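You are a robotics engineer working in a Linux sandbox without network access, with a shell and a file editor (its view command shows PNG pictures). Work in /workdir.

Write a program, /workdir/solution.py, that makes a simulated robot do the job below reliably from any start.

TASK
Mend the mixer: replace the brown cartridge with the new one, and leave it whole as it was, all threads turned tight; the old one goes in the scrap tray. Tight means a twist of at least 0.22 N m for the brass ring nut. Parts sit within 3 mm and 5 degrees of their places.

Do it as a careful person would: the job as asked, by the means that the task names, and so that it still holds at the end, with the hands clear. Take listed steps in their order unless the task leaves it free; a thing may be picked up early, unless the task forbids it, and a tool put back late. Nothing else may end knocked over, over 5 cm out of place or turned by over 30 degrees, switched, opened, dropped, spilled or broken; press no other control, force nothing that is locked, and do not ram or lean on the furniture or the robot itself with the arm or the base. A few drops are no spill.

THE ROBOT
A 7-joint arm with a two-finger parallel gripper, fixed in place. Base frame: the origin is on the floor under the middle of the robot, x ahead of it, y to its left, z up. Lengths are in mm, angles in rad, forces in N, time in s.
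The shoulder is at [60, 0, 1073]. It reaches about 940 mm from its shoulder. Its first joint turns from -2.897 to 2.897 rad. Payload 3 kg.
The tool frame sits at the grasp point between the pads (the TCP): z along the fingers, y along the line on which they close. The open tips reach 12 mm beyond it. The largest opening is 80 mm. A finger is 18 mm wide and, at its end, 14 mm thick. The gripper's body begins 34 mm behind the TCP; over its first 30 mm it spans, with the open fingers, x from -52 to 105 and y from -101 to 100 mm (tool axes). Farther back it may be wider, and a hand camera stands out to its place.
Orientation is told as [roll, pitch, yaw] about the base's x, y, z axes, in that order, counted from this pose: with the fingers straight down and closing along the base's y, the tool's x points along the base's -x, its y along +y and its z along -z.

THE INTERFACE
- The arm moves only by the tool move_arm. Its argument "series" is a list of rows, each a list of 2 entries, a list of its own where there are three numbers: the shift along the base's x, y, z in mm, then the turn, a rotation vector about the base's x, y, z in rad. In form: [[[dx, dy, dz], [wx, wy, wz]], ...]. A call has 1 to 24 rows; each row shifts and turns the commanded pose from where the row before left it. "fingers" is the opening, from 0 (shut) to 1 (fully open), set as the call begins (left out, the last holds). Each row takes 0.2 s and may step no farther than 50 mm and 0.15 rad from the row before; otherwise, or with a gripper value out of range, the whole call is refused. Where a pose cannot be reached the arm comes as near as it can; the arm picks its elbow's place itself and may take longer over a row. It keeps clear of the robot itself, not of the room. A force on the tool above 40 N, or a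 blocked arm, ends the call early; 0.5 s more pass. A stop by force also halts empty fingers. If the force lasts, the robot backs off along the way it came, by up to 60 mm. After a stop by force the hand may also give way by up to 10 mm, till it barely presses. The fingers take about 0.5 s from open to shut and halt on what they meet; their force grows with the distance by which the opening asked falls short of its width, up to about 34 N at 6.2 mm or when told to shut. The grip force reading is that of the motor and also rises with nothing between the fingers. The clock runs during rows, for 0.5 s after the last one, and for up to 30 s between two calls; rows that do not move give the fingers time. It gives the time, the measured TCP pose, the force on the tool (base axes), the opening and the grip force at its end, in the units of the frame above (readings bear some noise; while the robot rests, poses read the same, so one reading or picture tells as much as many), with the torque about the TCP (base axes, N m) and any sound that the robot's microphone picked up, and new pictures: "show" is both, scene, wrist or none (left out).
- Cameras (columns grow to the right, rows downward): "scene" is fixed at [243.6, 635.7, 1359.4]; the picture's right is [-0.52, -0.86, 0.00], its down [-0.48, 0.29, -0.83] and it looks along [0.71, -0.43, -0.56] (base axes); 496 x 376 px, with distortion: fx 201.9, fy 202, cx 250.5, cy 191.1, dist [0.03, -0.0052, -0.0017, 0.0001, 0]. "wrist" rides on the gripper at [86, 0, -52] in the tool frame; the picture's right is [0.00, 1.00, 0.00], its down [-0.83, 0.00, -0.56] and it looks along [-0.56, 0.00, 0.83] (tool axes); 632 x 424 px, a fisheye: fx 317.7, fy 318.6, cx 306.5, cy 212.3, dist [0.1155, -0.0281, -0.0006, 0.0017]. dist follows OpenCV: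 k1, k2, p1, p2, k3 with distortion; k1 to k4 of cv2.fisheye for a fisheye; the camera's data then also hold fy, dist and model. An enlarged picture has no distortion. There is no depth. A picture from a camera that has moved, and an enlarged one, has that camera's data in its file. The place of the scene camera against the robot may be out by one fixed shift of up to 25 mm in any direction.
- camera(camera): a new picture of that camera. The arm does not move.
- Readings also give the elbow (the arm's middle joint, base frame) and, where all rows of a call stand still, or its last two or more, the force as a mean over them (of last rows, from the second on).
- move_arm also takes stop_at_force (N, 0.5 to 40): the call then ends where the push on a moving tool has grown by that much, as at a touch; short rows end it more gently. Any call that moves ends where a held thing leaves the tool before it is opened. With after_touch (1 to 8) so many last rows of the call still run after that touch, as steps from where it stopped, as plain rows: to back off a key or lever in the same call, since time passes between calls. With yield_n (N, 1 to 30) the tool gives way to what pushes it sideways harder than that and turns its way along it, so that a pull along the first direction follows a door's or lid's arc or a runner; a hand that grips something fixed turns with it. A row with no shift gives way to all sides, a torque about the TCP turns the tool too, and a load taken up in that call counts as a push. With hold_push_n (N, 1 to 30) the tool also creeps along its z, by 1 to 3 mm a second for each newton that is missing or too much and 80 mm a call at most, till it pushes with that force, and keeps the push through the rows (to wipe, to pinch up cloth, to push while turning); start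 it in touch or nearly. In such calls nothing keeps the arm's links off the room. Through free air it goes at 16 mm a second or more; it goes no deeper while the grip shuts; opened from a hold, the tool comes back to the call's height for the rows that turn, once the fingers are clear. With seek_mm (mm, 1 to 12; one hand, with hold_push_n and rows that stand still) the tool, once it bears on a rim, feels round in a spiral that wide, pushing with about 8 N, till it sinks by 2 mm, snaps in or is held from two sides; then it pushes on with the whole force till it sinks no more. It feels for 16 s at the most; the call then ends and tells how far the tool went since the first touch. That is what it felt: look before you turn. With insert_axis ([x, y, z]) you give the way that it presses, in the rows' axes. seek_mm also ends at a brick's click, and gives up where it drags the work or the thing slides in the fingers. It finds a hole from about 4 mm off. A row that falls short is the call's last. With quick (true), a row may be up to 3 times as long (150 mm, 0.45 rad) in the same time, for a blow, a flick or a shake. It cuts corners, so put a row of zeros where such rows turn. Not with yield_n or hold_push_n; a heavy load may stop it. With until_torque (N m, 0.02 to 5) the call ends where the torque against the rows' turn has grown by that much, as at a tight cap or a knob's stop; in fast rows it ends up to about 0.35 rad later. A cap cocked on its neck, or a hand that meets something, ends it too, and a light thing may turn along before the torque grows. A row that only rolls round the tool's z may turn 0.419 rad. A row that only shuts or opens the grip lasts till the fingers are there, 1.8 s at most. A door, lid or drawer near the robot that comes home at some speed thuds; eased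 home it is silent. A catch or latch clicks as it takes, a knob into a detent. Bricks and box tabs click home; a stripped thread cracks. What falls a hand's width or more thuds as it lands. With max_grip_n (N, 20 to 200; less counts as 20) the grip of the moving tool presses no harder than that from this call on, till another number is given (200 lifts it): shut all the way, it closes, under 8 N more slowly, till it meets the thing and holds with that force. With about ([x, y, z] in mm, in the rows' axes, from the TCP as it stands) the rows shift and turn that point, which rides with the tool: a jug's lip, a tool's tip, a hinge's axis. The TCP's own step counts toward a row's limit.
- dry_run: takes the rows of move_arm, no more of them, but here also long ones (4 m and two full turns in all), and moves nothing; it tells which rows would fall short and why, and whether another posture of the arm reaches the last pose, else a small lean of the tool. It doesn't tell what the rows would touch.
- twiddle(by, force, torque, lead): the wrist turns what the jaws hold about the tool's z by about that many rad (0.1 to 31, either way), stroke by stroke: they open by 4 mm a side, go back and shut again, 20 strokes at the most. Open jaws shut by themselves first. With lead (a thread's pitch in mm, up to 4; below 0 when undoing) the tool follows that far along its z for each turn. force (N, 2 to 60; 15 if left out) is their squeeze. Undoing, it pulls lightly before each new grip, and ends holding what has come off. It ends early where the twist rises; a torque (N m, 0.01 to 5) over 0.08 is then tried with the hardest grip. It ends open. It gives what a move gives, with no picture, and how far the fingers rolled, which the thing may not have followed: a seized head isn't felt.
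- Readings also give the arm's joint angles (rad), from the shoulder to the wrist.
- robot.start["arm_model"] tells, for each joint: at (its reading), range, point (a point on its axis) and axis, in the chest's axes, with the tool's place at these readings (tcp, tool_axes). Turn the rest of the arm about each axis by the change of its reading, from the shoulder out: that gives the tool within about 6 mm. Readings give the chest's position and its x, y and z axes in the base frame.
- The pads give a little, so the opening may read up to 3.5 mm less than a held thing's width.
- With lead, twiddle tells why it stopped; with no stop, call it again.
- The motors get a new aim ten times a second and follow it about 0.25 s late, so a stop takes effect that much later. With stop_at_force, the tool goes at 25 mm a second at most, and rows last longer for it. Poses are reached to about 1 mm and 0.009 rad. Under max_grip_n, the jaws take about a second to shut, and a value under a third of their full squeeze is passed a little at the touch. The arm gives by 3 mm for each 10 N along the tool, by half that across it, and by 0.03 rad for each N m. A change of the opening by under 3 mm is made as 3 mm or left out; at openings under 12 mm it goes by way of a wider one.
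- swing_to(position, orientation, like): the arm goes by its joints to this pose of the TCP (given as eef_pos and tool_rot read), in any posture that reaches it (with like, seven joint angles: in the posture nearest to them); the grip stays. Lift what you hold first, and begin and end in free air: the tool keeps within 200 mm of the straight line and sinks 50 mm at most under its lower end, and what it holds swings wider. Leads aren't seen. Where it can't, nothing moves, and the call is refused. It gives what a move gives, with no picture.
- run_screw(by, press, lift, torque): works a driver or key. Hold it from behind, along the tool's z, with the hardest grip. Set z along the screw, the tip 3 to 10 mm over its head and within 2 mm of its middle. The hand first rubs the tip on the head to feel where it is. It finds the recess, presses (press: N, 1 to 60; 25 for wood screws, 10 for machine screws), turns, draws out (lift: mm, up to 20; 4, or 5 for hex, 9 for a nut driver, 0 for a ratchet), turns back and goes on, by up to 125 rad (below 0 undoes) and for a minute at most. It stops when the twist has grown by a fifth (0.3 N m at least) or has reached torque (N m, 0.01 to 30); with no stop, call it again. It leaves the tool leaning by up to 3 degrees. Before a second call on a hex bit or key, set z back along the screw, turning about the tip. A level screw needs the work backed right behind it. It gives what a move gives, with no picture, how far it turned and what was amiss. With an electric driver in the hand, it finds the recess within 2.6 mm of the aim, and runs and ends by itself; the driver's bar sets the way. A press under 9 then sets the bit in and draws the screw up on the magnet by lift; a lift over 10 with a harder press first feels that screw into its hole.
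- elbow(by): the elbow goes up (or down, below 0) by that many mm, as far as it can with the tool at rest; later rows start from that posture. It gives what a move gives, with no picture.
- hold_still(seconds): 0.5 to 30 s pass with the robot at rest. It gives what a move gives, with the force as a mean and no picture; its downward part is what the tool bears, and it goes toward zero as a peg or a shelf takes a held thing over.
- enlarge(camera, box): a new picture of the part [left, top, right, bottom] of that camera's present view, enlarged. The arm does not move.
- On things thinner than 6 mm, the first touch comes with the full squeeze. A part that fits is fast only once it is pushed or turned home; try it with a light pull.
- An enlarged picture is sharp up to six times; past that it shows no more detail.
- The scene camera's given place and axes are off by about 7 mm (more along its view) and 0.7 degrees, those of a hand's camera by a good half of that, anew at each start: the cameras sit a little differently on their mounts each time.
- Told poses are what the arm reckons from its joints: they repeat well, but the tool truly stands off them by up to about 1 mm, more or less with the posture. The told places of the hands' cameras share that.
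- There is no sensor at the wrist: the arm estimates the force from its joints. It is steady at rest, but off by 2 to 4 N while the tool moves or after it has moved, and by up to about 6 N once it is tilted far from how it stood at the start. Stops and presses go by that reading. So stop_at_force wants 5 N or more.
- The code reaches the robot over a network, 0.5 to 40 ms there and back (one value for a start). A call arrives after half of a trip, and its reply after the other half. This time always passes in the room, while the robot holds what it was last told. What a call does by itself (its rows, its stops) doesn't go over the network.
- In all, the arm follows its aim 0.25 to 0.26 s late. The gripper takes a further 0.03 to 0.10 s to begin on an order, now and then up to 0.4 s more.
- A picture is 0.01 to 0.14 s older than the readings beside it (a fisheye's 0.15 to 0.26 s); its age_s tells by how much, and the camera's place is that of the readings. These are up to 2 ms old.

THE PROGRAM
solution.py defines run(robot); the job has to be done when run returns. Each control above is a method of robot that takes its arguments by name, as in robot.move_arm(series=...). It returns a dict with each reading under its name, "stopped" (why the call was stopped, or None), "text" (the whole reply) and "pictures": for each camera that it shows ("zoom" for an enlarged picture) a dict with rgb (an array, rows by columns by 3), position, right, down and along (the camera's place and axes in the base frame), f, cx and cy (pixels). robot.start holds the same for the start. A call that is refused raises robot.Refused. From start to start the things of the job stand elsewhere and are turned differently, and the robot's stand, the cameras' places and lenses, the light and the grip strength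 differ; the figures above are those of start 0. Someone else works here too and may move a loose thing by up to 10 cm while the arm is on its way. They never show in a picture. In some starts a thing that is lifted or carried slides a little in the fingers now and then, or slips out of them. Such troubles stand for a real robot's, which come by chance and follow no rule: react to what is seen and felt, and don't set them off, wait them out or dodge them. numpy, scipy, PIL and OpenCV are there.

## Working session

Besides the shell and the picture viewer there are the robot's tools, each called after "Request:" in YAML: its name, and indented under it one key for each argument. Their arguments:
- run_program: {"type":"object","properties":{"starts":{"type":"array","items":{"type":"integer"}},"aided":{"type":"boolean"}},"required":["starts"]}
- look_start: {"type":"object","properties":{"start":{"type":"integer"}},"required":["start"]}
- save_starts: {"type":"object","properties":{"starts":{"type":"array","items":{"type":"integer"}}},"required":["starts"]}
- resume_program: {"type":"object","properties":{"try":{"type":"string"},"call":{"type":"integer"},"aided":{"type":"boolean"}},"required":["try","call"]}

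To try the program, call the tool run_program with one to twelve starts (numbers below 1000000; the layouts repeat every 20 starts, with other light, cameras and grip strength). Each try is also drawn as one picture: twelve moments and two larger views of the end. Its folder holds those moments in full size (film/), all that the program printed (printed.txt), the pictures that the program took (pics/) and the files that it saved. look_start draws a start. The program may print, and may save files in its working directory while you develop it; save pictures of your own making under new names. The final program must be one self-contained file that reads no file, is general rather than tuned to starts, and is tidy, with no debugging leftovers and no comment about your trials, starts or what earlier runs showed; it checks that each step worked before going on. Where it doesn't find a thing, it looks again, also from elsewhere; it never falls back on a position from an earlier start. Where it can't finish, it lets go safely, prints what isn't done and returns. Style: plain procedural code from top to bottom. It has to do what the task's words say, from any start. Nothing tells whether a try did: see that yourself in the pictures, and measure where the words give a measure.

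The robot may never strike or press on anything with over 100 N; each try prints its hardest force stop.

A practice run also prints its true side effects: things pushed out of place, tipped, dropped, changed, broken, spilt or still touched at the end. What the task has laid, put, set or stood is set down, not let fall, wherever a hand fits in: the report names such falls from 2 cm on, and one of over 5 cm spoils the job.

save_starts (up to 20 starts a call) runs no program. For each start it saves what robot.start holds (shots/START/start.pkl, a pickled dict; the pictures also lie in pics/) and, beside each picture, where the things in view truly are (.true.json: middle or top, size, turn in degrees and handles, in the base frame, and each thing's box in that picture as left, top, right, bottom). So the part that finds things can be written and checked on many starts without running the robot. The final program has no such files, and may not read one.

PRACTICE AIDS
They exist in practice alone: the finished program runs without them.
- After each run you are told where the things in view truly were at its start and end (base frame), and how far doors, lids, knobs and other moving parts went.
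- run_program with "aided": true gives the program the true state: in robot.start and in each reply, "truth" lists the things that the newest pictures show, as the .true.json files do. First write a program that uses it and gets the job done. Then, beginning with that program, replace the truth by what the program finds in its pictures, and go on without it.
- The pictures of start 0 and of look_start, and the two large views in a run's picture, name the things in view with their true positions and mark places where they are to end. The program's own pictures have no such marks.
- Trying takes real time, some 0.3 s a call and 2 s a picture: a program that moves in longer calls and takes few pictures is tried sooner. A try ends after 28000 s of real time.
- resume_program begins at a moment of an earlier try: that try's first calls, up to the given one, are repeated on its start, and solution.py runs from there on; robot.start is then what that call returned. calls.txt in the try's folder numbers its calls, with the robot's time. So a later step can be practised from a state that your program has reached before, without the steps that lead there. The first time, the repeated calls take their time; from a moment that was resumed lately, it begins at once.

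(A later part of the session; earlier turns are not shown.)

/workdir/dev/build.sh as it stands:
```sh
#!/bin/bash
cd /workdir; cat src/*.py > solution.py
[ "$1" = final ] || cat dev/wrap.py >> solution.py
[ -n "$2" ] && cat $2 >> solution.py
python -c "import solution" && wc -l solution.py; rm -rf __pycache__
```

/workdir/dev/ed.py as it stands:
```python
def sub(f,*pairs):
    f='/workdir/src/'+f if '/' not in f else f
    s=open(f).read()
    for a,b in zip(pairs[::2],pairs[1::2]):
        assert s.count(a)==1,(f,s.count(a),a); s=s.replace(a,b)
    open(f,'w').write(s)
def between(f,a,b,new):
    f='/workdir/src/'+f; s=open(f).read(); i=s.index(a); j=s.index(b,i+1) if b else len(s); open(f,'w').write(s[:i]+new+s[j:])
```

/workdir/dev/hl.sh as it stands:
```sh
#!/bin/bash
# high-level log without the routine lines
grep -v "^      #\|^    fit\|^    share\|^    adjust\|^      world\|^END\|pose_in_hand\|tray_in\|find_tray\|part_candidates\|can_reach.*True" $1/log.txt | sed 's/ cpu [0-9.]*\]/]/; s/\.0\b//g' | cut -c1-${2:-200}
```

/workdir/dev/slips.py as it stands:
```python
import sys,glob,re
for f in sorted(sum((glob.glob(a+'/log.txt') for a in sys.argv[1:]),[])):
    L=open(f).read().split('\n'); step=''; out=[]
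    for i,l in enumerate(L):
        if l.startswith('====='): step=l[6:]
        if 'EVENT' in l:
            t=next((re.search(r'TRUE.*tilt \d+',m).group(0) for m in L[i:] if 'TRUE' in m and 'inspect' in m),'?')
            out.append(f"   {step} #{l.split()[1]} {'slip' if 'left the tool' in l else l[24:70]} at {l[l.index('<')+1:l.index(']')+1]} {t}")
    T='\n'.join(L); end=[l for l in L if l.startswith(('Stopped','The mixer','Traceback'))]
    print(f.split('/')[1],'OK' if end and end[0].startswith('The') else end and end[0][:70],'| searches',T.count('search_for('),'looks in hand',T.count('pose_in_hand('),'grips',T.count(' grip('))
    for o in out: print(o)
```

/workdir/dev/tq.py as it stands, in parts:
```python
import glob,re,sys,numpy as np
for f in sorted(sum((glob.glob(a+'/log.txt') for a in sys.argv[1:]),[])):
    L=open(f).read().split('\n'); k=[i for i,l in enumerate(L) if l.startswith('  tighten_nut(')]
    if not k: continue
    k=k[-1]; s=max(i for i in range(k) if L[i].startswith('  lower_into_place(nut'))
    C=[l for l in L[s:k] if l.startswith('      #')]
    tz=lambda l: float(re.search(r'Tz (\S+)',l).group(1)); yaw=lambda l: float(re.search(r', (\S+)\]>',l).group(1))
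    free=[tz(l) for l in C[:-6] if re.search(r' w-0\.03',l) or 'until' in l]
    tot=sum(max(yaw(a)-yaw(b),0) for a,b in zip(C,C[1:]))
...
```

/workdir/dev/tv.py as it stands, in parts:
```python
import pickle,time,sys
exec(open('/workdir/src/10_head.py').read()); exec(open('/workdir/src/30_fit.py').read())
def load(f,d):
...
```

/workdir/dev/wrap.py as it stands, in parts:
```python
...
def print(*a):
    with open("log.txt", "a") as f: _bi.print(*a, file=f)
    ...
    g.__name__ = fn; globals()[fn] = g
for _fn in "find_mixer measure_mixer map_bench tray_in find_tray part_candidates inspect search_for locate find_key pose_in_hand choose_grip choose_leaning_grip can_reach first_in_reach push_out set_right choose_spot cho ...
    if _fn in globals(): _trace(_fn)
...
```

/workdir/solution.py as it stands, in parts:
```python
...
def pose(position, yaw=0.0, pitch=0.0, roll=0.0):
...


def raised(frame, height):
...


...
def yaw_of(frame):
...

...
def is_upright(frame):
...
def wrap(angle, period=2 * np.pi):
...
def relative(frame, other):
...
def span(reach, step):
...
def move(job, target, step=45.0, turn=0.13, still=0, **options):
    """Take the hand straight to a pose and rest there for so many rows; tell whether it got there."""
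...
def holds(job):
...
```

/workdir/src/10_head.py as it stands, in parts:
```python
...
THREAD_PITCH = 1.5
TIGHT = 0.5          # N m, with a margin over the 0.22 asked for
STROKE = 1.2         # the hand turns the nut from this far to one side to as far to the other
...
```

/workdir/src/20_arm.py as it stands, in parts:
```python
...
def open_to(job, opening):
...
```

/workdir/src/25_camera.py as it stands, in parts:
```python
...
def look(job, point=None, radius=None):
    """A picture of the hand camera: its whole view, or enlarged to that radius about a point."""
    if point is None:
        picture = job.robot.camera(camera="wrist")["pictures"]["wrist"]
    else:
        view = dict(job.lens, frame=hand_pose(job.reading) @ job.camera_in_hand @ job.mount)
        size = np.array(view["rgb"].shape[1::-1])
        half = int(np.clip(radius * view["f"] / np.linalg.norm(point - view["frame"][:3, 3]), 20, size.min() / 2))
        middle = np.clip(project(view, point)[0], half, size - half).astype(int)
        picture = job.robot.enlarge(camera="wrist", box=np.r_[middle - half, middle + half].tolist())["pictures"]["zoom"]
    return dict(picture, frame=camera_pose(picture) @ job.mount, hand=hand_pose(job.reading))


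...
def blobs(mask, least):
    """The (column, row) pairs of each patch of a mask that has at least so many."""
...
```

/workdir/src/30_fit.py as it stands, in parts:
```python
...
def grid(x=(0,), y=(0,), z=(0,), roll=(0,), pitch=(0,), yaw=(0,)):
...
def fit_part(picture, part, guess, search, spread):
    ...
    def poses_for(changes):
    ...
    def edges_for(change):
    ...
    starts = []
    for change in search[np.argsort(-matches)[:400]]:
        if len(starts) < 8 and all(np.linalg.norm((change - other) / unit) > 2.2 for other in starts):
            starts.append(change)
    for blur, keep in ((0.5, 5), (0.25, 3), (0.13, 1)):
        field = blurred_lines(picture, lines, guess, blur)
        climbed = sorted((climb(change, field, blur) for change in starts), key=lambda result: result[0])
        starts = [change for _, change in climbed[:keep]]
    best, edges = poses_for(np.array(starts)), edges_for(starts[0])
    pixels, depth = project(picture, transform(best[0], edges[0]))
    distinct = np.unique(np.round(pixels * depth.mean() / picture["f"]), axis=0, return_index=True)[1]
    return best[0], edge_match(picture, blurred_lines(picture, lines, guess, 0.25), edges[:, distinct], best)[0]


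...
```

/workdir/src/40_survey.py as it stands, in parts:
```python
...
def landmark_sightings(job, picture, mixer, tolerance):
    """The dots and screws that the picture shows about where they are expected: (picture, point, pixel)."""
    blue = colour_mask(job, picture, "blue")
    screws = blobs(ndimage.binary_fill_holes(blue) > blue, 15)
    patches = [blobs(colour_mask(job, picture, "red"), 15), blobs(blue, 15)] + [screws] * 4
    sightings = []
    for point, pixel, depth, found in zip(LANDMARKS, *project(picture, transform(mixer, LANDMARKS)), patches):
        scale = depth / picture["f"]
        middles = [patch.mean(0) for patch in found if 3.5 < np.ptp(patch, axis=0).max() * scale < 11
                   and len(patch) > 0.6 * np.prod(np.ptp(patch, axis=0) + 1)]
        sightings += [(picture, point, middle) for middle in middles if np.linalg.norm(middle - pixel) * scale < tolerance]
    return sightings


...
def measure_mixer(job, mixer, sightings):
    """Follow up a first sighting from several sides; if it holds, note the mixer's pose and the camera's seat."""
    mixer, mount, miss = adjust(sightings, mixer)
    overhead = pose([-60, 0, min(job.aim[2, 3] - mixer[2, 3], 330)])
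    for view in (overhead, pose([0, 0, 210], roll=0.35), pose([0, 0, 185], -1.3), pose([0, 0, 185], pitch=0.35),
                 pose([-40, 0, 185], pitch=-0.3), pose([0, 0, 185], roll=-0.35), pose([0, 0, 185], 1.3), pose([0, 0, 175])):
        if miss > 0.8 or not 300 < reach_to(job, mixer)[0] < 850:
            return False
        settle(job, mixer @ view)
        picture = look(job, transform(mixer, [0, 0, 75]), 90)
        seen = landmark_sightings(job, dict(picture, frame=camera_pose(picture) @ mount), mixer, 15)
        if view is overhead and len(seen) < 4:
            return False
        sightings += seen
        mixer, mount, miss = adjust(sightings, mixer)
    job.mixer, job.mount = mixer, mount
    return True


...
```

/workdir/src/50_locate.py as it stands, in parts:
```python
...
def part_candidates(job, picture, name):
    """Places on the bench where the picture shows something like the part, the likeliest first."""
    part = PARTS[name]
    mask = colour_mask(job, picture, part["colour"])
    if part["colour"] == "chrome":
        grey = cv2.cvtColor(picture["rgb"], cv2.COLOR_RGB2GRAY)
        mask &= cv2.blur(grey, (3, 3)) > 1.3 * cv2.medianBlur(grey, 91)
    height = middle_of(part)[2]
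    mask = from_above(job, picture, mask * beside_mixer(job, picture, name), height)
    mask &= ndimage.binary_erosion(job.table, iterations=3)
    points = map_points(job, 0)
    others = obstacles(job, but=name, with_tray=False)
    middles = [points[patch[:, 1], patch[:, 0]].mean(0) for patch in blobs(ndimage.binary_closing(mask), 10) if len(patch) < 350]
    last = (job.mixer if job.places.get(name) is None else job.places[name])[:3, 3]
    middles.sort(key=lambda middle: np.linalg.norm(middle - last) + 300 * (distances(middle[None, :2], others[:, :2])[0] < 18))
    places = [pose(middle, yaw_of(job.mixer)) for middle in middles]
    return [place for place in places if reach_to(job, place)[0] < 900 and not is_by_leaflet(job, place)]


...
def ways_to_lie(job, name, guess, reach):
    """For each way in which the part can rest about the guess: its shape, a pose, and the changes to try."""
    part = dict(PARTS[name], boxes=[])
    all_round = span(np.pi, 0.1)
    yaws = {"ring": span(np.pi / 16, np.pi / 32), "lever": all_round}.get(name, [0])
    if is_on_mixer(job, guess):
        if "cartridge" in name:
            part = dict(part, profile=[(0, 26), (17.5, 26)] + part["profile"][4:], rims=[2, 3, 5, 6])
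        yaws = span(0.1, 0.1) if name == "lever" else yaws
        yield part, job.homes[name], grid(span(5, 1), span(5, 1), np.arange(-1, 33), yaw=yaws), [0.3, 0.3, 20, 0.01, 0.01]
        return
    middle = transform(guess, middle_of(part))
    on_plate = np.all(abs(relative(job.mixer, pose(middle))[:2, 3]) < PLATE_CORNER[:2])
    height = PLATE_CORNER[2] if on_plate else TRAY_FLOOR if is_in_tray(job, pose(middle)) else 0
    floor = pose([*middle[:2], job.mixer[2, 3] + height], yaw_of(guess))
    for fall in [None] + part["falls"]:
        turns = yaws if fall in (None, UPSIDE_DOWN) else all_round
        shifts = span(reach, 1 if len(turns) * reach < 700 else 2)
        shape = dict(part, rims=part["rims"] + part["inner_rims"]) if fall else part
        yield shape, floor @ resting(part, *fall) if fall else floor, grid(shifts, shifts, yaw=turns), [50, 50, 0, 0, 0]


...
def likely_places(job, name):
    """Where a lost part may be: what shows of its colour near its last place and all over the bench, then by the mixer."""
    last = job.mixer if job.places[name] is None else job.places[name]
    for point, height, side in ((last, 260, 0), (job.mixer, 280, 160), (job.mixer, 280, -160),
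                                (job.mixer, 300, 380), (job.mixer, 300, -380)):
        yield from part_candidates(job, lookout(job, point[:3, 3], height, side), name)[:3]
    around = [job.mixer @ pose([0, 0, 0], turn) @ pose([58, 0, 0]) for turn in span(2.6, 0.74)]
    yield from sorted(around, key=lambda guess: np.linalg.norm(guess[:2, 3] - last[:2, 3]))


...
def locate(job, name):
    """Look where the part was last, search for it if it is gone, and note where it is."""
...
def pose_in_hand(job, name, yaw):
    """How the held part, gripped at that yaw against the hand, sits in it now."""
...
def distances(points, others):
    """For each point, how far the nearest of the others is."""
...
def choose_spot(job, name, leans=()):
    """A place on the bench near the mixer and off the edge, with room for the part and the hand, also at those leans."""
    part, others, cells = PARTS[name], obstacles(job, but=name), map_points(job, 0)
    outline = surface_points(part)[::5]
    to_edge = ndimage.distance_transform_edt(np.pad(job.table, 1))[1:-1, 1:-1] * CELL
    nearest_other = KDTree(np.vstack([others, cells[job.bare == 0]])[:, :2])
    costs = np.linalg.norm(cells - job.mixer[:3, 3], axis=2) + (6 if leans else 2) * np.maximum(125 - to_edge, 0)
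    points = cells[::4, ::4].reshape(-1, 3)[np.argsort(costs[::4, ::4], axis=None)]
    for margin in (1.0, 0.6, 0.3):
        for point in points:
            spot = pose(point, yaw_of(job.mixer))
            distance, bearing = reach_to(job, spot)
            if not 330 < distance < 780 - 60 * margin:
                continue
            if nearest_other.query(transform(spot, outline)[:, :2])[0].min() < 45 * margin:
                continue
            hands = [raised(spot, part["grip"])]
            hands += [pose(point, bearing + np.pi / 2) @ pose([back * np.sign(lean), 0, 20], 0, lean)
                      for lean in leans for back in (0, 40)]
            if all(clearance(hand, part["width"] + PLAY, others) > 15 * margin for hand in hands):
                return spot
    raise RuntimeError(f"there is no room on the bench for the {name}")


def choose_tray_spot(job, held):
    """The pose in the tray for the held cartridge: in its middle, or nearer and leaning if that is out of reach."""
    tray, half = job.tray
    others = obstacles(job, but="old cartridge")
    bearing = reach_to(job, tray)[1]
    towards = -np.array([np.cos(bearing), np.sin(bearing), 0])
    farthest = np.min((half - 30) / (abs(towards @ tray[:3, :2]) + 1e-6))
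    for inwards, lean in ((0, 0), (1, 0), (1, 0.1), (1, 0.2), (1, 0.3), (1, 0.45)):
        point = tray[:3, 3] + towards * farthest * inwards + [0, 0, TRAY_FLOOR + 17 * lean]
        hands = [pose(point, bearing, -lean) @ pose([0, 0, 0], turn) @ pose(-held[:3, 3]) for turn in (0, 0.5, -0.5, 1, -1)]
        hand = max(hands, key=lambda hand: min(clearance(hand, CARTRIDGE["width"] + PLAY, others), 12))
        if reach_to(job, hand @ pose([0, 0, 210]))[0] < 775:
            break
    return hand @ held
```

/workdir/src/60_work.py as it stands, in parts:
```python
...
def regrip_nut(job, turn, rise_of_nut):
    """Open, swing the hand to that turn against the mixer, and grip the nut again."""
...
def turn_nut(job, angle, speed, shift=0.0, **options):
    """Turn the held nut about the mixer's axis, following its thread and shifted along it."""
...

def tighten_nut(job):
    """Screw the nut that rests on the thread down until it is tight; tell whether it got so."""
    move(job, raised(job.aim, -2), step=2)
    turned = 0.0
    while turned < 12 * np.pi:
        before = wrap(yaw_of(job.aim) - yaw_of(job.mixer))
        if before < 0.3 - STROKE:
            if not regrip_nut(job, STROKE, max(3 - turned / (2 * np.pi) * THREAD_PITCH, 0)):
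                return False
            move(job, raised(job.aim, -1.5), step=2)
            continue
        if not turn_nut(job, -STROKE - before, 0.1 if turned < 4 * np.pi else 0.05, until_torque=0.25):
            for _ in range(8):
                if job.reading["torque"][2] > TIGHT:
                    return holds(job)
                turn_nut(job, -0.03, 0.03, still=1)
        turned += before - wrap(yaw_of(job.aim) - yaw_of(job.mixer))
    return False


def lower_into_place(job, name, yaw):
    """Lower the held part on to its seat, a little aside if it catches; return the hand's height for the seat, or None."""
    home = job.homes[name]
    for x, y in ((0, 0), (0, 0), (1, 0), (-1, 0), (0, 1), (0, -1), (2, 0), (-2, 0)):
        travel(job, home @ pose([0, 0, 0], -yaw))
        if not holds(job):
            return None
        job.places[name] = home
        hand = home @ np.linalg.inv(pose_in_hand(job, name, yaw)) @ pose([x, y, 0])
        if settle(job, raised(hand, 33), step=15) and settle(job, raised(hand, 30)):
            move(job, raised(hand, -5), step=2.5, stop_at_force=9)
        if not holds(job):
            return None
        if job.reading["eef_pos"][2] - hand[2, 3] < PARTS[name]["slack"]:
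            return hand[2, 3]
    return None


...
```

```bash
cd /workdir && python - <<'EOF'
exec(open('dev/ed.py').read())
between('60_work.py','def tighten_nut(','def lower_into_place(','''def tighten_nut(job):
    """Screw the nut that rests on the thread down until two readings running show it tight; tell whether they did."""
    move(job, raised(job.aim, -2), step=2)
    turned, twists = 0.0, [0.0]
    while turned < 12 * np.pi:
        before = yaw_of(relative(job.mixer, job.aim))
        if before < 0.3 - STROKE:
            if not regrip_nut(job, STROKE, max(3 - turned / (2 * np.pi) * THREAD_PITCH, 0)):
                return False
            move(job, raised(job.aim, -1.5), step=2)
            continue
        if not turn_nut(job, -STROKE - before, 0.1 if turned < 4 * np.pi else 0.05, until_torque=0.25):
            for _ in range(8):
                turn_nut(job, -0.03, 0.03, still=1)
                twists.append(job.reading["torque"][2])
                if min(twists[-2:]) > TIGHT:
                    return holds(job)
        turned += before - yaw_of(relative(job.mixer, job.aim))
    return False


''')
sub('10_head.py','TIGHT = 0.5          # N m, with a margin over the 0.22 asked for','TIGHT = 0.45         # N m, with a margin over the 0.22 asked for')
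sub('30_fit.py','''    best, edges = poses_for(np.array(starts)), edges_for(starts[0])
''','''    if "lobes" in part and is_upright(guess):
        starts[0][5] = wrap(starts[0][5], 2 * np.pi / part["symmetry"])
    best, edges = poses_for(np.array(starts)), edges_for(starts[0])
''')
sub('25_camera.py','''        picture = job.robot.enlarge(camera="wrist", box=np.r_[middle - half, middle + half].tolist())["pictures"]["zoom"]
''','''        box = np.r_[middle - half, middle + half].tolist()
        picture = job.robot.enlarge(camera="wrist", box=box)["pictures"]["zoom"]
''')
sub('40_survey.py','''        sightings += [(picture, point, middle) for middle in middles if np.linalg.norm(middle - pixel) * scale < tolerance]
''','''        sightings += [(picture, point, middle) for middle in middles
                      if np.linalg.norm(middle - pixel) * scale < tolerance]
''','''    for view in (overhead, pose([0, 0, 210], roll=0.35), pose([0, 0, 185], -1.3), pose([0, 0, 185], pitch=0.35),
                 pose([-40, 0, 185], pitch=-0.3), pose([0, 0, 185], roll=-0.35), pose([0, 0, 185], 1.3), pose([0, 0, 175])):
''','''    views = [overhead, pose([0, 0, 210], roll=0.35), pose([0, 0, 185], yaw=-1.3), pose([0, 0, 185], pitch=0.35),
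             pose([-40, 0, 185], pitch=-0.3), pose([0, 0, 185], roll=-0.35), pose([0, 0, 185], yaw=1.3),
             pose([0, 0, 175])]
    for view in views:
''')
sub('50_locate.py','''    middles = [points[patch[:, 1], patch[:, 0]].mean(0) for patch in blobs(ndimage.binary_closing(mask), 10) if len(patch) < 350]
''','''    patches = [patch for patch in blobs(ndimage.binary_closing(mask), 10) if len(patch) < 350]
    middles = [points[patch[:, 1], patch[:, 0]].mean(0) for patch in patches]
''','''    middles.sort(key=lambda middle: np.linalg.norm(middle - last) + 300 * (distances(middle[None, :2], others[:, :2])[0] < 18))
''','''    middles.sort(key=lambda middle: np.linalg.norm(middle - last)
                 + 300 * (distances(middle[None, :2], others[:, :2])[0] < 18))
''','''        yield part, job.homes[name], grid(span(5, 1), span(5, 1), np.arange(-1, 33), yaw=yaws), [0.3, 0.3, 20, 0.01, 0.01]
''','''        search = grid(span(5, 1), span(5, 1), np.arange(-1, 33), yaw=yaws)
        yield part, job.homes[name], search, [0.3, 0.3, 20, 0.01, 0.01]
''','''    """Where a lost part may be: what shows of its colour near its last place and all over the bench, then by the mixer."""
''','''    """Where a lost part may be: where its colour shows, near its last place and all over; then round the mixer."""
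''','''    """A place on the bench near the mixer and off the edge, with room for the part and the hand, also at those leans."""
''','''    """A place near the mixer and off the bench's edge, with room for the part and the hand, also at those leans."""
''','''        hands = [pose(point, bearing, -lean) @ pose([0, 0, 0], turn) @ pose(-held[:3, 3]) for turn in (0, 0.5, -0.5, 1, -1)]
''','''        hands = [pose(point, bearing, -lean) @ pose([0, 0, 0], turn) @ pose(-held[:3, 3])
                 for turn in (0, 0.5, -0.5, 1, -1)]
''')
sub('60_work.py','''    """Lower the held part on to its seat, a little aside if it catches; return the hand's height for the seat, or None."""
''','''    """Lower the held part on to its seat, a little aside if it catches; return the hand's seated height, or None."""
''')
EOF
awk 'length>120{print FILENAME":"FNR": "length}' src/*.py; dev/build.sh dev; python -m pyflakes solution.py 2>&1 | head
```

```text
1409 solution.py
python3.13: No module named pyflakes
```

Request:
run_program:
  starts: [78,79,80,81,82,83,84,85,86,87,88,89]
  aided: true

```text
start 78: the program ran to its end; ended at 667 s after 365 calls; force stops 0; side effects: none; picture: runs/036_start78/film.png
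truly, at the start (base frame, mm): cartridge middle [454.0, 462.0, 774.0], turned -179.0 degrees; chrome dome middle [585.0, 373.0, 830.0], turned -45.0 degrees; chrome lever middle [565.0, 353.0, 864.0], turned -45.0 degrees; scrap tray top [749.0, 236.0, 744.0], turned -62.0 degrees
truly, at the end (base frame, mm): chrome dome middle [585.0, 373.0, 830.0], turned -45.0 degrees; chrome lever middle [565.0, 353.0, 864.0], turned -44.0 degrees; brown cartridge middle [750.0, 236.0, 778.0], turned -71.0 degrees; scrap tray top [749.0, 236.0, 744.0], turned -62.0 degrees; scrap tray middle [749.0, 236.0, 753.0], turned -62.0 degrees; tap leaflet middle [747.0, 605.0, 873.0], turned -53.0 degrees
The mixer is mended and the old cartridge is in the scrap tray.

start 79: the program ran to its end; ended at 789 s after 419 calls; force stops 0; side effects: none; picture: runs/036_start79/film.png
truly, at the start (base frame, mm): cartridge middle [387.0, 262.0, 774.0], turned 140.0 degrees; chrome dome middle [514.0, 231.0, 830.0], turned -45.0 degrees; chrome lever middle [494.0, 212.0, 864.0], turned -45.0 degrees; scrap tray top [691.0, 144.0, 744.0], turned -51.0 degrees
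truly, at the end (base frame, mm): chrome dome middle [514.0, 231.0, 830.0], turned -51.0 degrees; chrome lever middle [494.0, 212.0, 864.0], turned -45.0 degrees; brown cartridge middle [693.0, 145.0, 778.0], turned -77.0 degrees; scrap tray top [691.0, 144.0, 744.0], turned -51.0 degrees; scrap tray middle [691.0, 144.0, 753.0], turned -51.0 degrees; tap leaflet middle [726.0, 458.0, 873.0], turned -61.0 degrees
The mixer is mended and the old cartridge is in the scrap tray.

start 80: the program ran to its end; ended at 649 s after 350 calls; force stops 0; side effects: none; picture: runs/036_start80/film.png
truly, at the start (base frame, mm): cartridge middle [513.0, 381.0, 774.0], turned -85.0 degrees; chrome dome middle [655.0, 373.0, 830.0], turned -45.0 degrees; chrome lever middle [636.0, 353.0, 864.0], turned -45.0 degrees; scrap tray top [664.0, 218.0, 744.0], turned -16.0 degrees
truly, at the end (base frame, mm): chrome dome middle [655.0, 373.0, 830.0], turned -44.0 degrees; chrome lever middle [636.0, 353.0, 864.0], turned -45.0 degrees; brown cartridge middle [666.0, 220.0, 778.0], turned -70.0 degrees; scrap tray top [664.0, 218.0, 744.0], turned -16.0 degrees; scrap tray middle [664.0, 218.0, 753.0], turned -16.0 degrees; tap leaflet middle [718.0, 630.0, 873.0], turned -43.0 degrees
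The mixer is mended and the old cartridge is in the scrap tray.

start 81: the program ran to its end; ended at 805 s after 425 calls; force stops 0; side effects: none; picture: runs/036_start81/film.png
truly, at the start (base frame, mm): cartridge middle [436.0, 407.0, 774.0], turned -101.0 degrees; chrome dome middle [585.0, 443.0, 830.0], turned -45.0 degrees; chrome lever middle [565.0, 424.0, 864.0], turned -45.0 degrees; scrap tray top [609.0, 277.0, 744.0], turned -11.0 degrees; scrap tray middle [609.0, 277.0, 753.0], turned -11.0 degrees
truly, at the end (base frame, mm): chrome dome middle [585.0, 443.0, 830.0], turned -45.0 degrees; chrome lever middle [565.0, 424.0, 864.0], turned -45.0 degrees; brown cartridge middle [609.0, 278.0, 778.0], turned -63.0 degrees; scrap tray top [609.0, 277.0, 744.0], turned -11.0 degrees; tap leaflet middle [661.0, 633.0, 873.0], turned -32.0 degrees; scrap tray middle [609.0, 277.0, 753.0], turned -11.0 degrees
The mixer is mended and the old cartridge is in the scrap tray.

start 82: the program ran to its end; ended at 645 s after 346 calls; force stops 1, the hardest at 40 N; side effects: none; picture: runs/036_start82/film.png
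truly, at the start (base frame, mm): cartridge middle [326.0, 290.0, 774.0], turned 60.0 degrees; chrome dome middle [479.0, 267.0, 830.0], turned -45.0 degrees; chrome lever middle [459.0, 247.0, 864.0], turned -45.0 degrees; scrap tray top [503.0, 86.0, 744.0], turned -53.0 degrees
truly, at the end (base frame, mm): chrome dome middle [479.0, 267.0, 830.0], turned -46.0 degrees; chrome lever middle [459.0, 247.0, 864.0], turned -45.0 degrees; brown cartridge middle [504.0, 86.0, 778.0], turned -79.0 degrees; scrap tray top [503.0, 86.0, 744.0], turned -53.0 degrees; tap leaflet middle [637.0, 426.0, 873.0], turned -24.0 degrees; scrap tray middle [503.0, 86.0, 753.0], turned -53.0 degrees
The mixer is mended and the old cartridge is in the scrap tray.

start 83: the program ran to its end; ended at 752 s after 374 calls; force stops 0; side effects: none; picture: runs/036_start83/film.png
truly, at the start (base frame, mm): cartridge middle [379.0, 354.0, 774.0], turned 153.0 degrees; chrome dome middle [549.0, 337.0, 830.0], turned -45.0 degrees; chrome lever middle [530.0, 318.0, 864.0], turned -45.0 degrees; scrap tray top [701.0, 146.0, 744.0], turned -63.0 degrees
truly, at the end (base frame, mm): chrome dome middle [549.0, 337.0, 830.0], turned -45.0 degrees; chrome lever middle [530.0, 318.0, 864.0], turned -45.0 degrees; brown cartridge middle [702.0, 145.0, 778.0], turned -77.0 degrees; scrap tray top [701.0, 146.0, 744.0], turned -63.0 degrees; tap leaflet middle [760.0, 474.0, 873.0], turned -41.0 degrees; scrap tray middle [701.0, 146.0, 753.0], turned -63.0 degrees
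The mixer is mended and the old cartridge is in the scrap tray.

start 84: the program ran to its end; ended at 681 s after 364 calls; force stops 0; side effects: none; picture: runs/036_start84/film.png
truly, at the start (base frame, mm): cartridge middle [355.0, 514.0, 774.0], turned 137.0 degrees; chrome dome middle [549.0, 408.0, 830.0], turned -45.0 degrees; chrome lever middle [530.0, 388.0, 864.0], turned -45.0 degrees; scrap tray top [592.0, 220.0, 744.0], turned -59.0 degrees
truly, at the end (base frame, mm): chrome dome middle [549.0, 408.0, 830.0], turned -45.0 degrees; chrome lever middle [530.0, 388.0, 864.0], turned -45.0 degrees; brown cartridge middle [593.0, 220.0, 778.0], turned -68.0 degrees; scrap tray top [592.0, 220.0, 744.0], turned -59.0 degrees; tap leaflet middle [763.0, 459.0, 873.0], turned -54.0 degrees; scrap tray middle [592.0, 220.0, 753.0], turned -59.0 degrees
The mixer is mended and the old cartridge is in the scrap tray.

start 85: the program ran to its end; ended at 764 s after 406 calls; force stops 0; side effects: none; picture: runs/036_start85/film.png
truly, at the start (base frame, mm): cartridge middle [470.0, 498.0, 774.0], turned -85.0 degrees; chrome dome middle [620.0, 408.0, 830.0], turned -45.0 degrees; chrome lever middle [600.0, 388.0, 864.0], turned -45.0 degrees; scrap tray top [755.0, 310.0, 744.0], turned -75.0 degrees
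truly, at the end (base frame, mm): chrome dome middle [620.0, 408.0, 830.0], turned -45.0 degrees; chrome lever middle [600.0, 388.0, 864.0], turned -45.0 degrees; brown cartridge middle [757.0, 311.0, 778.0], turned -66.0 degrees; scrap tray top [755.0, 310.0, 744.0], turned -75.0 degrees; scrap tray middle [755.0, 310.0, 753.0], turned -75.0 degrees; tap leaflet middle [737.0, 621.0, 873.0], turned -44.0 degrees
The mixer is mended and the old cartridge is in the scrap tray.

start 86: the program ran to its end; ended at 661 s after 360 calls; force stops 0; side effects: none; picture: runs/036_start86/film.png
truly, at the start (base frame, mm): cartridge middle [437.0, 560.0, 774.0], turned 28.0 degrees; chrome dome middle [549.0, 408.0, 830.0], turned -45.0 degrees; chrome lever middle [530.0, 388.0, 864.0], turned -45.0 degrees; scrap tray top [619.0, 257.0, 744.0], turned -24.0 degrees
truly, at the end (base frame, mm): chrome dome middle [549.0, 408.0, 830.0], turned -45.0 degrees; chrome lever middle [530.0, 388.0, 864.0], turned -45.0 degrees; brown cartridge middle [620.0, 258.0, 778.0], turned -65.0 degrees; scrap tray top [619.0, 257.0, 744.0], turned -24.0 degrees; scrap tray middle [619.0, 257.0, 753.0], turned -24.0 degrees; tap leaflet middle [698.0, 608.0, 873.0], turned -52.0 degrees
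The mixer is mended and the old cartridge is in the scrap tray.

start 87: the program ran to its end; ended at 681 s after 394 calls; force stops 0; side effects: none; picture: runs/036_start87/film.png
truly, at the start (base frame, mm): cartridge middle [511.0, 275.0, 774.0], turned 14.0 degrees; chrome dome middle [655.0, 302.0, 830.0], turned -45.0 degrees; chrome lever middle [636.0, 282.0, 864.0], turned -45.0 degrees; scrap tray top [684.0, 165.0, 744.0], turned -80.0 degrees
truly, at the end (base frame, mm): chrome dome middle [655.0, 302.0, 830.0], turned -45.0 degrees; chrome lever middle [636.0, 282.0, 864.0], turned -45.0 degrees; brown cartridge middle [686.0, 165.0, 778.0], turned -75.0 degrees; scrap tray top [684.0, 165.0, 744.0], turned -80.0 degrees; scrap tray middle [684.0, 165.0, 753.0], turned -80.0 degrees; tap leaflet middle [875.0, 482.0, 873.0], turned -32.0 degrees
The mixer is mended and the old cartridge is in the scrap tray.

start 88: the program ran to its end; ended at 655 s after 345 calls; force stops 0; side effects: none; picture: runs/036_start88/film.png
truly, at the start (base frame, mm): cartridge middle [522.0, 395.0, 774.0], turned 125.0 degrees; chrome dome middle [655.0, 373.0, 830.0], turned -45.0 degrees; chrome lever middle [636.0, 353.0, 864.0], turned -45.0 degrees; scrap tray top [749.0, 248.0, 744.0], turned -58.0 degrees
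truly, at the end (base frame, mm): chrome dome middle [655.0, 373.0, 830.0], turned -45.0 degrees; chrome lever middle [636.0, 353.0, 864.0], turned -45.0 degrees; brown cartridge middle [750.0, 249.0, 778.0], turned -70.0 degrees; scrap tray top [749.0, 248.0, 744.0], turned -58.0 degrees; scrap tray middle [749.0, 248.0, 753.0], turned -58.0 degrees; tap leaflet middle [881.0, 551.0, 873.0], turned -36.0 degrees
The mixer is mended and the old cartridge is in the scrap tray.

start 89: the program ran to its end; ended at 762 s after 386 calls; force stops 0; side effects: none; picture: runs/036_start89/film.png
truly, at the start (base frame, mm): cartridge middle [498.0, 403.0, 774.0], turned -18.0 degrees; chrome dome middle [691.0, 267.0, 830.0], turned -45.0 degrees; chrome lever middle [671.0, 247.0, 864.0], turned -45.0 degrees; scrap tray top [793.0, 9.0, 744.0], turned -41.0 degrees
truly, at the end (base frame, mm): chrome dome middle [691.0, 267.0, 830.0], turned -44.0 degrees; chrome lever middle [671.0, 247.0, 864.0], turned -45.0 degrees; brown cartridge middle [791.0, 8.0, 778.0], turned -89.0 degrees; scrap tray top [793.0, 9.0, 744.0], turned -41.0 degrees; scrap tray middle [793.0, 9.0, 753.0], turned -41.0 degrees; tap leaflet middle [1009.0, 420.0, 873.0], turned -38.0 degrees
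The mixer is mended and the old cartridge is in the scrap tray.
```

```bash
cd /workdir; cp -r src dev/keep/src_036; python dev/slips.py 'runs/036*' | cut -c1-170; python dev/tq.py 'runs/036*'; for s in 82; do n=$(grep -n "EVENT.*force on" runs/036_start$s/log.txt | head -1 | cut -d: -f1); sed -n "$((n-4)),$((n+3))p" runs/036_start$s/log.txt | cut -c1-200; echo; done; grep -il "crack" runs/036*/log.txt
```

```text
036_start78 OK | searches 0 looks in hand 10 grips 10
036_start79 OK | searches 1 looks in hand 10 grips 13
   put_on new cartridge #166 slip at [-24.3, 40.6, 164.8] TRUE [17.0, 132.7, -8.4] yaw 3 tilt 90
036_start80 OK | searches 0 looks in hand 10 grips 10
036_start81 OK | searches 0 looks in hand 9 grips 13
   take_off lever #39 slip at [-14.6, 207.6, 51.2] TRUE [-27.9, 207.4, -23.6] yaw 2 tilt 24
   take_off nut #146 slip at [-128.3, 223.7, 164.4] TRUE [-114.8, -424.2, -8.6] yaw -129 tilt 90
036_start82 OK | searches 0 looks in hand 11 grips 10
   take_off dome #53 w 9: the force on the tool passed its limit at at [0.1, 255.6, 19.7] TRUE [-0.4, -0.1, 91.6] yaw -0 tilt 0
036_start83 OK | searches 1 looks in hand 10 grips 12
036_start84 OK | searches 1 looks in hand 10 grips 11
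036_start85 OK | searches 1 looks in hand 9 grips 12
   take_off lever #34 slip at [-0.7, 0.0, 155.6] TRUE [-198.1, 183.7, -5.9] yaw 147 tilt 177
036_start86 OK | searches 0 looks in hand 10 grips 10
036_start87 OK | searches 0 looks in hand 10 grips 10
036_start88 OK | searches 0 looks in hand 10 grips 10
036_start89 OK | searches 2 looks in hand 10 grips 12
   put_on lever #327 slip at [0.4, 367.7, 147.7] TRUE [-66.8, 281.6, -5.0] yaw 108 tilt 177
   put_on lever #350 slip at [-64.2, 320.3, 91.5] TRUE [-100.5, 396.5, -0.0] yaw 114 tilt 0
start78 82 turns 3.00 free 0.05 max 0.23 grip 34.3 | 69:0.18 69:0.16 23:-0.24 22:0.56 20:0.52
start79 75 turns 3.24 free 0.11 max 0.42 grip 36.4 | -57:0.09 -62:-0.08 -62:0.45 -64:0.49 -65:0.6
start80 69 turns 3.01 free -0.10 max 0.02 grip 36.2 | 23:0.04 21:0.22 20:0.43 18:0.64 17:0.56
start81 76 turns 3.04 free -0.01 max 0.45 grip 43.2 | 16:0.4 10:-0.37 10:0.04 9:0.64 7:0.8
start82 62 turns 3.03 free 0.02 max 0.16 grip 32.2 | 18:0.34 17:0.6 15:0.32 13:0.57 11:0.48
start83 61 turns 3.01 free 0.00 max 0.09 grip 29.6 | 24:0.32 22:0.38 20:0.23 19:0.67 18:0.48
start84 60 turns 3.02 free -0.01 max 0.09 grip 31.4 | 23:-0.27 22:0.23 20:0.33 19:0.46 17:0.58
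start85 76 turns 3.01 free 0.15 max 0.26 grip 32.5 | 69:0.11 69:0.13 18:-0.35 18:0.47 17:0.57
start86 80 turns 3.05 free 0.14 max 0.58 grip 32.0 | 1:0.36 -1:0.27 -2:0.58 -8:-0.22 -8:0.68
start87 114 turns 3.03 free -0.01 max 0.26 grip 38.8 | 2:0.23 1:0.27 -1:0.35 -2:0.59 -4:0.66
start88 58 turns 3.01 free 0.05 max 0.18 grip 31.2 | 68:0.05 22:-0.08 20:0.36 19:0.51 18:0.55
start89 62 turns 3.02 free 0.07 max 0.22 grip 35.2 | 18:0.42 16:0.34 15:0.45 13:0.61 12:0.71
  pose_in_hand(dome, 0.00) -> <[-0.4, -0.1, -19.3] [-0.0, 0.1, -0.0]> TRUE [-0.9, 255.2, 145.6] yaw -0 tilt 0 [#50 cpu 0.8]
      world <[0.4, 255.8, 146.1] [0.1, -0.1, 0.3]>
      #51 t76.4 d[-0.4, -0.1, -76.1] w-0.00  <[1.0, 256.0, 89.7] [0.1, -0.1, -0.2]> F [0.8, 1.4, 1.5] Tz 0.02 o 51.4 31.9  
      #52 t79.5 d[0.0, 0.0, -54.0] w0.00 {'stop_at_force': 15} <[0.3, 256.3, 36.5] [0.1, -0.1, -0.2]> F [1.8, -1.3, -0.1] Tz 0.12 o 51.4 32.0  
  EVENT 53 stopped in row 9: the force on the tool passed its limit at 40 N (the  <[0.1, 255.6, 19.7] [0.1, -0.0, -0.2]>
      #53 t81.7 d[0.3, -0.1, -29.1] w0.00 {'stop_at_force': 7} <[0.1, 255.6, 19.7] [0.1, -0.0, -0.2]> F [2.6, 0.4, 0.7] Tz 0.06 o 51.4 32.7 STOP stopped in row 9: the force on the tool passed its limi
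      #54 t82.8 d[0, 0, 0] w0.00 {'fingers': 0.92} <[0.0, 255.6, 19.6] [0.1, -0.0, -0.2]> F [2.1, 0.5, 0.7] Tz 0.07 o 73.4 0.1  
      #55 t85.0 d[0.0, 0.0, 145.3] w0.00  <[-0.6, 255.2, 164.9] [0.1, -0.0, -0.2]> F [-0.3, 1.9, -0.2] Tz 0.03 o 73.4 0.1  
```

```bash
cd /workdir && cat > dev/tq2.sh <<'EOF'
awk '/^  lower_into_place\(nut/{f=1} /^  tighten_nut/{f=0} f' $1/log.txt | grep "^      #" | sed -E 's/.*w(\S+) .*<\[\S+ \S+ (\S+)\] \[\S+ \S+ (\S+)\]> F \[\S+ \S+ (\S+)\] Tz (\S+).*/\3:\5(z\2)/' | tail -${2:-30} | tr '\n' ' '; echo
EOF
chmod +x dev/tq2.sh; dev/tq2.sh runs/036_start79 40; echo; dev/tq2.sh runs/036_start86 25; echo; dev/tq2.sh runs/035_start75 30; for s in 83 84; do dev/hl.sh runs/036_start$s 170 | grep -B7 -A1 "search_for" | grep -v choose_; echo; done
```

```text
68.6:-0.03(z93.1) 69.0:-0.03(z93.2) 69.0:-0.07(z93.2) 7.6:0.17(z92.9) 6.1:0.21(z92.9) 4.4:0.12(z92.9) 2.6:0.13(z92.9) 0.9:0.17(z92.9) -0.7:0.16(z92.9) -2.4:0.1(z92.9) -4.2:0.15(z92.9) -6.1:0.13(z92.9) -68.6:0.01(z92.6) -68.7:-0.01(z92.0) 69.0:-0.1(z97.5) 68.9:-0.04(z93.4) 69.0:-0.1(z93.4) 68.9:-0.09(z93.4) 1.1:0.13(z93.1) -65.9:-0.05(z93.1) -68.8:-0.16(z93.0) -68.8:-0.13(z93.0) 68.6:-0.07(z95.6) 68.9:-0.06(z93.5) 68.9:-0.03(z93.4) 68.9:-0.07(z93.4) 24.1:-0.04(z93.3) 23.1:0.22(z93.3) 21.4:0.35(z93.3) 19.5:0.26(z93.3) 17.6:0.08(z93.3) 16.0:0.06(z93.3) 14.4:0.29(z93.3) 13.1:0.42(z93.3) 11.6:0.45(z93.3) -56.7:0.09(z93.5) -61.7:-0.08(z93.6) -62.1:0.45(z93.6) -63.8:0.49(z93.6) -65.4:0.6(z93.6) 

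0.4:0.28(z93.5) -68.6:0.23(z93.3) -68.6:0.35(z92.2) 69.2:0.17(z95.8) 68.6:0.18(z93.0) 68.6:0.14(z93.0) 68.6:0.2(z92.9) -0.0:0.22(z92.7) -68.4:0.21(z92.4) -68.5:0.15(z92.1) 68.9:0.02(z95.5) 68.9:0.17(z94.0) 68.9:0.14(z93.9) 68.9:0.19(z93.9) 10.2:0.11(z93.7) 9.7:0.42(z93.7) 8.1:0.58(z93.7) 6.1:0.39(z93.7) 4.1:0.28(z93.7) 2.5:0.26(z93.7) 0.6:0.36(z93.7) -1.0:0.27(z93.7) -2.5:0.58(z93.7) -8.1:-0.22(z93.7) -8.3:0.68(z93.7) 

-69.0:0.04(z93.2) -68.5:-0.07(z92.0) 68.8:-0.07(z93.1) 68.8:-0.07(z93.3) 68.8:-0.07(z93.3) 1.7:-0.04(z92.9) -65.9:-0.09(z92.6) -68.8:0.06(z92.6) -68.8:0.12(z91.9) 69.0:0.07(z93.8) 68.9:0.09(z93.8) 68.9:0.05(z93.8) 1.2:-0.07(z93.4) -65.9:-0.04(z93.0) -68.9:-0.03(z93.0) -68.9:0.05(z92.1) 68.5:-0.09(z94.1) 68.4:-0.05(z94.1) 68.4:-0.04(z94.1) 16.0:0.02(z94.0) 15.2:0.16(z94.0) 13.5:0.16(z94.0) 11.8:0.21(z94.0) 9.7:0.0(z94.0) 8.0:-0.08(z94.0) 6.5:0.27(z94.0) 4.8:0.39(z94.0) 3.6:0.45(z94.0) -27.6:-0.09(z94.0) -28.0:0.63(z94.0) 
  locate(lever) -> <[65.4, 175.4, 0] [0, 0, 0.3]> TRUE [65.1, 176.8, 0.6] yaw 0 tilt 0 [#316]
  grip(lever, <[65.4, 175.4, 20] [0, 0, 0.3]>, 40.50) -> False [#320]
  pick_up(lever) -> None [#322]
  inspect(lever, <[65.4, 175.4, 0] [0, 0, 0.3]>, False) -> None TRUE [147.8, 221.4, -22.4] yaw 0 tilt 24 [#325]
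  inspect(lever, <[132.8, 221.6, -0] [0, 0, -0]>, True) -> <[152.2, 220.2, 8.9] [-1.5, -24.8, 0.8]> TRUE [147.8, 221.4, -22.4] yaw 0 tilt 24 [#329]
  inspect(lever, <[152.2, 220.2, 8.9] [-1.5, -24.8, 0.8]>) -> <[151.5, 221.1, 8.1] [0.4, -22.8, 0.7]> TRUE [147.8, 221.4, -22.4] yaw 0 tilt 24 [#331]
  search_for(lever) -> <[151.5, 221.1, 8.1] [0.4, -22.8, 0.7]> [#331]
  locate(lever) -> <[151.5, 221.1, 8.1] [0.4, -22.8, 0.7]> TRUE [147.8, 221.4, -22.4] yaw 0 tilt 24 [#331]

  locate(new cartridge) -> <[-61.4, 211.9, 0] [0, 0, -0]> TRUE [-61.2, 211.9, 0.4] yaw -178 tilt 0 [#152]
  find_key(<[-61.4, 211.9, 0] [0, 0, -0]>) -> <[-61.7, 212.6, 0] [0, 0, -178]> TRUE [-61.2, 211.9, 0.4] yaw -178 tilt 0 [#158]
  grip(new cartridge, <[-61.7, 212.6, 60] [0, 0, -88]>, 9.90) -> False [#163]
  pick_up(new cartridge) -> None [#165]
  inspect(new cartridge, <[-61.4, 211.9, 0] [0, 0, -0]>, False) -> None TRUE [-8.9, 226, 0.4] yaw -179 tilt 0 [#168]
  inspect(new cartridge, <[-7.8, 225.6, -0] [0, 0, -0]>, True) -> <[-8.7, 226.3, 0] [0, 0, -0]> TRUE [-8.9, 226, 0.4] yaw -179 tilt 0 [#172]
  search_for(new cartridge) -> <[-8.7, 226.3, 0] [0, 0, -0]> [#172]
  locate(new cartridge) -> <[-8.7, 226.3, 0] [0, 0, -0]> TRUE [-8.9, 226, 0.4] yaw -179 tilt 0 [#172]
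```

```bash
cd /workdir && cat > dev/tq3.py <<'EOF'
import glob,re,sys,numpy as np
for f in sorted(sum((glob.glob(a+'/log.txt') for a in sys.argv[1:]),[])):
    L=open(f).read().split('\n'); k=[i for i,l in enumerate(L) if l.startswith('  tighten_nut(')]
    if not k: continue
    k=k[-1]; s=max(i for i in range(k) if L[i].startswith('  lower_into_place(nut'))
    ty=lambda l: float(re.search(r'TRUE .* yaw (\S+)',l).group(1))
    y0=ty(next(l for l in L[s::-1] if l.startswith('  pose_in_hand(nut'))); y1=ty(next(l for l in L[k:] if l.startswith('  locate(nut')))
    C=[next(l for l in L[s::-1] if l.startswith('      #'))]+[l for l in L[s:k] if l.startswith('      #')]
    yaw=lambda l: float(re.search(r', (\S+)\]>',l).group(1)); o=lambda l: float(re.search(r' o (\S+)',l).group(1))
    tot=sum(yaw(a)-yaw(b) for a,b in zip(C,C[1:]) if o(a)<50 and o(b)<50)
    print(f.split('/')[1][4:],f'nut {(y0-y1+180)%360-180:.0f} hand {tot-1080:.0f} grip',re.search(r' o \S+ (\S+)',C[-1]).group(1),end=' | ')
EOF
python dev/tq3.py 'runs/03[156]*'; echo; grep -rn "Tz\|torque" runs/01[0-7]*/printed.txt | head -3 | cut -c1-200
```

```text
start55 nut 3 hand 28 grip 33.1 | start56 nut 0 hand 8 grip 40.4 | start57 nut -1 hand -2 grip 38.3 | start58 nut -1 hand 6 grip 33.5 | start59 nut 1 hand 3 grip 35.8 | start60 nut 0 hand 4 grip 36.0 | start61 nut -2 hand 2 grip 42.7 | start62 nut 2 hand 6 grip 38.0 | start63 nut -2 hand -2 grip 45.0 | start64 nut 4 hand 16 grip 29.5 | start65 nut -1 hand 5 grip 29.0 | start66 nut -3 hand -2 grip 33.6 | start61 nut -3 hand -1 grip 43.9 | start67 nut 5 hand 14 grip 29.0 | start68 nut 1 hand 2 grip 28.2 | start69 nut 0 hand -1 grip 31.0 | start70 nut 3 hand 10 grip 37.8 | start71 nut 1 hand -1 grip 40.7 | start72 nut 0 hand 0 grip 43.0 | start73 nut -2 hand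 2 grip 36.5 | start74 nut 0 hand 7 grip 38.6 | start75 nut 4 hand 48 grip 37.2 | start76 nut 1 hand 2 grip 29.0 | start77 nut 1 hand 2 grip 41.5 | start78 nut 1 hand -1 grip 34.3 | start79 nut 5 hand 86 grip 36.4 | start80 nut 2 hand 2 grip 36.2 | start81 nut 5 hand 14 grip 43.2 | start82 nut 2 hand 7 grip 32.2 | start83 nut 3 hand 3 grip 29.6 | start84 nut 2 hand 4 grip 31.4 | start85 nut 1 hand 4 grip 32.5 | start86 nut 3 hand 17 grip 32.0 | start87 nut 0 hand 8 grip 38.8 | start88 nut -1 hand 2 grip 31.2 | start89 nut 2 hand 8 grip 35.2 | 
runs/013_start10/printed.txt:5:torque: [0.25, 0.23, -0.04]
```

```bash
cd /workdir && cat > dev/tq4.py <<'EOF'
import glob,re,sys,numpy as np
for f in sorted(sum((glob.glob(a+'/log.txt') for a in sys.argv[1:]),[])):
    L=open(f).read().split('\n'); k=[i for i,l in enumerate(L) if l.startswith('  tighten_nut(')]
    if not k: continue
    k=k[-1]; s=max(i for i in range(k) if L[i].startswith('  lower_into_place(nut'))
    ty=lambda l: float(re.search(r'TRUE .* yaw (\S+)',l).group(1))
    try: y0=ty(next(l for l in L[s::-1] if l.startswith('  pose_in_hand(nut'))); y1=ty(next(l for l in L[k:] if l.startswith('  locate(nut')))
    except AttributeError: y0=y1=0
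    yaw=lambda l: float(re.search(r', (\S+)\]>',l).group(1)); tz=lambda l: float(re.search(r'Tz (\S+)',l).group(1))
    a,b=L[k-1],L[k+1]
    print(f.split('/')[1][9:],f'n{(y0-y1+180)%360-180:.0f} {tz(a)}-{tz(b)}={tz(a)-tz(b):.2f} dy{yaw(b)-yaw(a):.1f}'+('' if 'fingers' in b else '*'),'g'+re.search(r' o \S+ (\d+)',a).group(1),end=' | ')
EOF
python dev/tq4.py 'runs/03[156]*'; echo; grep -l "Tz\|Nm" runs/01[0-7]*/printed.txt; ls runs/013_start10 runs/014_start10; grep -c . runs/01[0-7]*/printed.txt
```

```text
55 n3 0.79-0.01=0.78 dy-1.0 g33 | 56 n0 0.54-0.05=0.49 dy-1.0 g40 | 57 n-1 0.69-0.23=0.46 dy-0.5 g38 | 58 n-1 0.57--0.06=0.63 dy-0.9 g33 | 59 n1 0.53-0.04=0.49 dy-1.1 g35 | 60 n0 0.58-0.14=0.44 dy-0.7 g36 | 61 n-2 0.68-0.21=0.47 dy-0.7 g42 | 62 n2 0.69-0.06=0.63 dy-1.1 g38 | 63 n-2 0.56-0.21=0.35 dy-0.5 g45 | 64 n4 0.79--0.02=0.81 dy-1.5 g29 | 65 n-1 0.58-0.09=0.49 dy-0.6 g29 | 66 n-3 0.52-0.22=0.30 dy-0.6 g33 | 61 n-3 0.56-0.22=0.34 dy-0.5 g43 | 67 n5 0.65--0.05=0.70 dy-1.2 g29 | 68 n1 0.58-0.03=0.55 dy-1.0 g28 | 69 n0 0.54-0.01=0.53 dy-0.8 g31 | 70 n3 0.54--0.17=0.71 dy-1.1 g37 | 71 n1 0.61--0.02=0.63 dy-1.0 g40 | 72 n0 0.55--0.03=0.58 dy-1.1 g43 | 73 n-2 0.53-0.06=0.47 dy-1.0 g36 | 74 n0 0.59-0.21=0.38 dy-1.0 g38 | 75 n4 0.63--0.09=0.72 dy-1.1 g37 | 76 n1 0.66-0.05=0.61 dy-1.0 g29 | 77 n1 0.54-0.0=0.54 dy-1.0 g41 | 78 n1 0.52-0.0=0.52 dy-1.1 g34 | 79 n5 0.6--0.07=0.67 dy-1.1 g36 | 80 n2 0.56--0.08=0.64 dy-1.0 g36 | 81 n5 0.8--0.1=0.90 dy-1.4 g43 | 82 n2 0.48--0.09=0.57 dy-1.1 g32 | 83 n3 0.48--0.04=0.52 dy-1.3 g29 | 84 n2 0.58--0.03=0.61 dy-1.0 g31 | 85 n1 0.57--0.05=0.62 dy-1.1 g32 | 86 n3 0.68-0.22=0.46 dy-0.8 g32 | 87 n0 0.66--0.02=0.68 dy-1.0 g38 | 88 n-1 0.55-0.1=0.45 dy-0.8 g31 | 89 n2 0.71-0.03=0.68 dy-0.9 g35 | 
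runs/013_start10:
calls.txt
film
film.png
newheld.pkl
newheld.png
pics
printed.txt
solution.py

runs/014_start10:
calls.txt
film
film.png
pics
printed.txt
solution.py
runs/010_start10/printed.txt:28
runs/011_start10/printed.txt:26
runs/012_start10/printed.txt:21
runs/013_start10/printed.txt:35
runs/014_start10/printed.txt:26
runs/015_start10/printed.txt:28
runs/016_start10/printed.txt:37
runs/017_start10/printed.txt:56
```

```bash
cd /workdir && python - <<'EOF'
exec(open('dev/ed.py').read())
between('60_work.py','def tighten_nut(','def lower_into_place(','''def finish_nut(job):
    """Turn the nut on in small steps until it resists firmly, open, and return the twist that falls away."""
    twists = [0.0]
    while len(twists) < 9 and min(twists[-2:]) < 1.3 * TIGHT:
        turn_nut(job, -0.03, 0.03, still=1)
        twists.append(job.reading["torque"][2])
    open_to(job, job.width + job.play)
    return twists[-1] - job.reading["torque"][2]


def tighten_nut(job):
    """Screw the nut that rests on the thread down, stroke by stroke, until it is tight; tell whether it got so."""
    turned = 0.0
    for _ in range(40):
        move(job, raised(job.aim, -1.5), step=2)
        before = yaw_of(relative(job.mixer, job.aim))
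        ran_freely = turn_nut(job, min(-STROKE - before, 0), 0.1 if turned < 4 * np.pi else 0.05, until_torque=0.25)
        if not ran_freely and finish_nut(job) > TIGHT:
            return True
        turned += before - yaw_of(relative(job.mixer, job.aim))
        if turned > 12 * np.pi or not regrip_nut(job, STROKE, max(3 - turned / (2 * np.pi) * THREAD_PITCH, 0)):
            break
    return False


''')
sub('10_head.py','TIGHT = 0.45 ','TIGHT = 0.35 ')
EOF
sed -i 's/unscrew_nut tighten_nut/unscrew_nut finish_nut tighten_nut/' dev/wrap.py; dev/build.sh dev; grep -A4 "^  lower_into_place(nut" runs/036_start78/log.txt | cut -c1-190
```

```text
1413 solution.py
  lower_into_place(nut, 0.00) -> 833.99 [#204 cpu 0.6]
      #205 t376.8 d[0.0, 0.0, -2.0] w0.00  <[1.0, 0.2, 98.5] [0.3, 0.1, 0.2]> F [-0.3, -1.9, 4.3] Tz 0.16 o 46.7 34.1  
      #206 t379.9 d[0.5, -1.0, -0.3] w-1.20 {'until_torque': 0.25} <[-0.0, -0.6, 98.2] [0.3, 0.1, -68.8]> F [0.2, -0.6, 3.7] Tz 0.15 o 46.7 34.0  
      #207 t381.0 d[0, 0, 0] w0.00 {'fingers': 0.87} <[0.1, -0.8, 96.0] [0.3, 0.1, -68.8]> F [0.9, -0.5, 0.5] Tz 0.06 o 69.8 0.2  
      #208 t385.7 d[-1.0, 0.2, 2.0] w2.40  <[-1.1, 0.7, 98.7] [-0.3, 0.2, 68.7]> F [0.8, -0.5, -0.7] Tz -0.17 o 69.8 0.0  
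```

```bash
cd /workdir && python - <<'EOF'
exec(open('dev/ed.py').read())
sub('60_work.py','''        move(job, raised(job.aim, -1.5), step=2)
        before''','''        move(job, raised(job.aim, -2), step=2)
        before''')
EOF
dev/build.sh dev
```

```text
1413 solution.py
```

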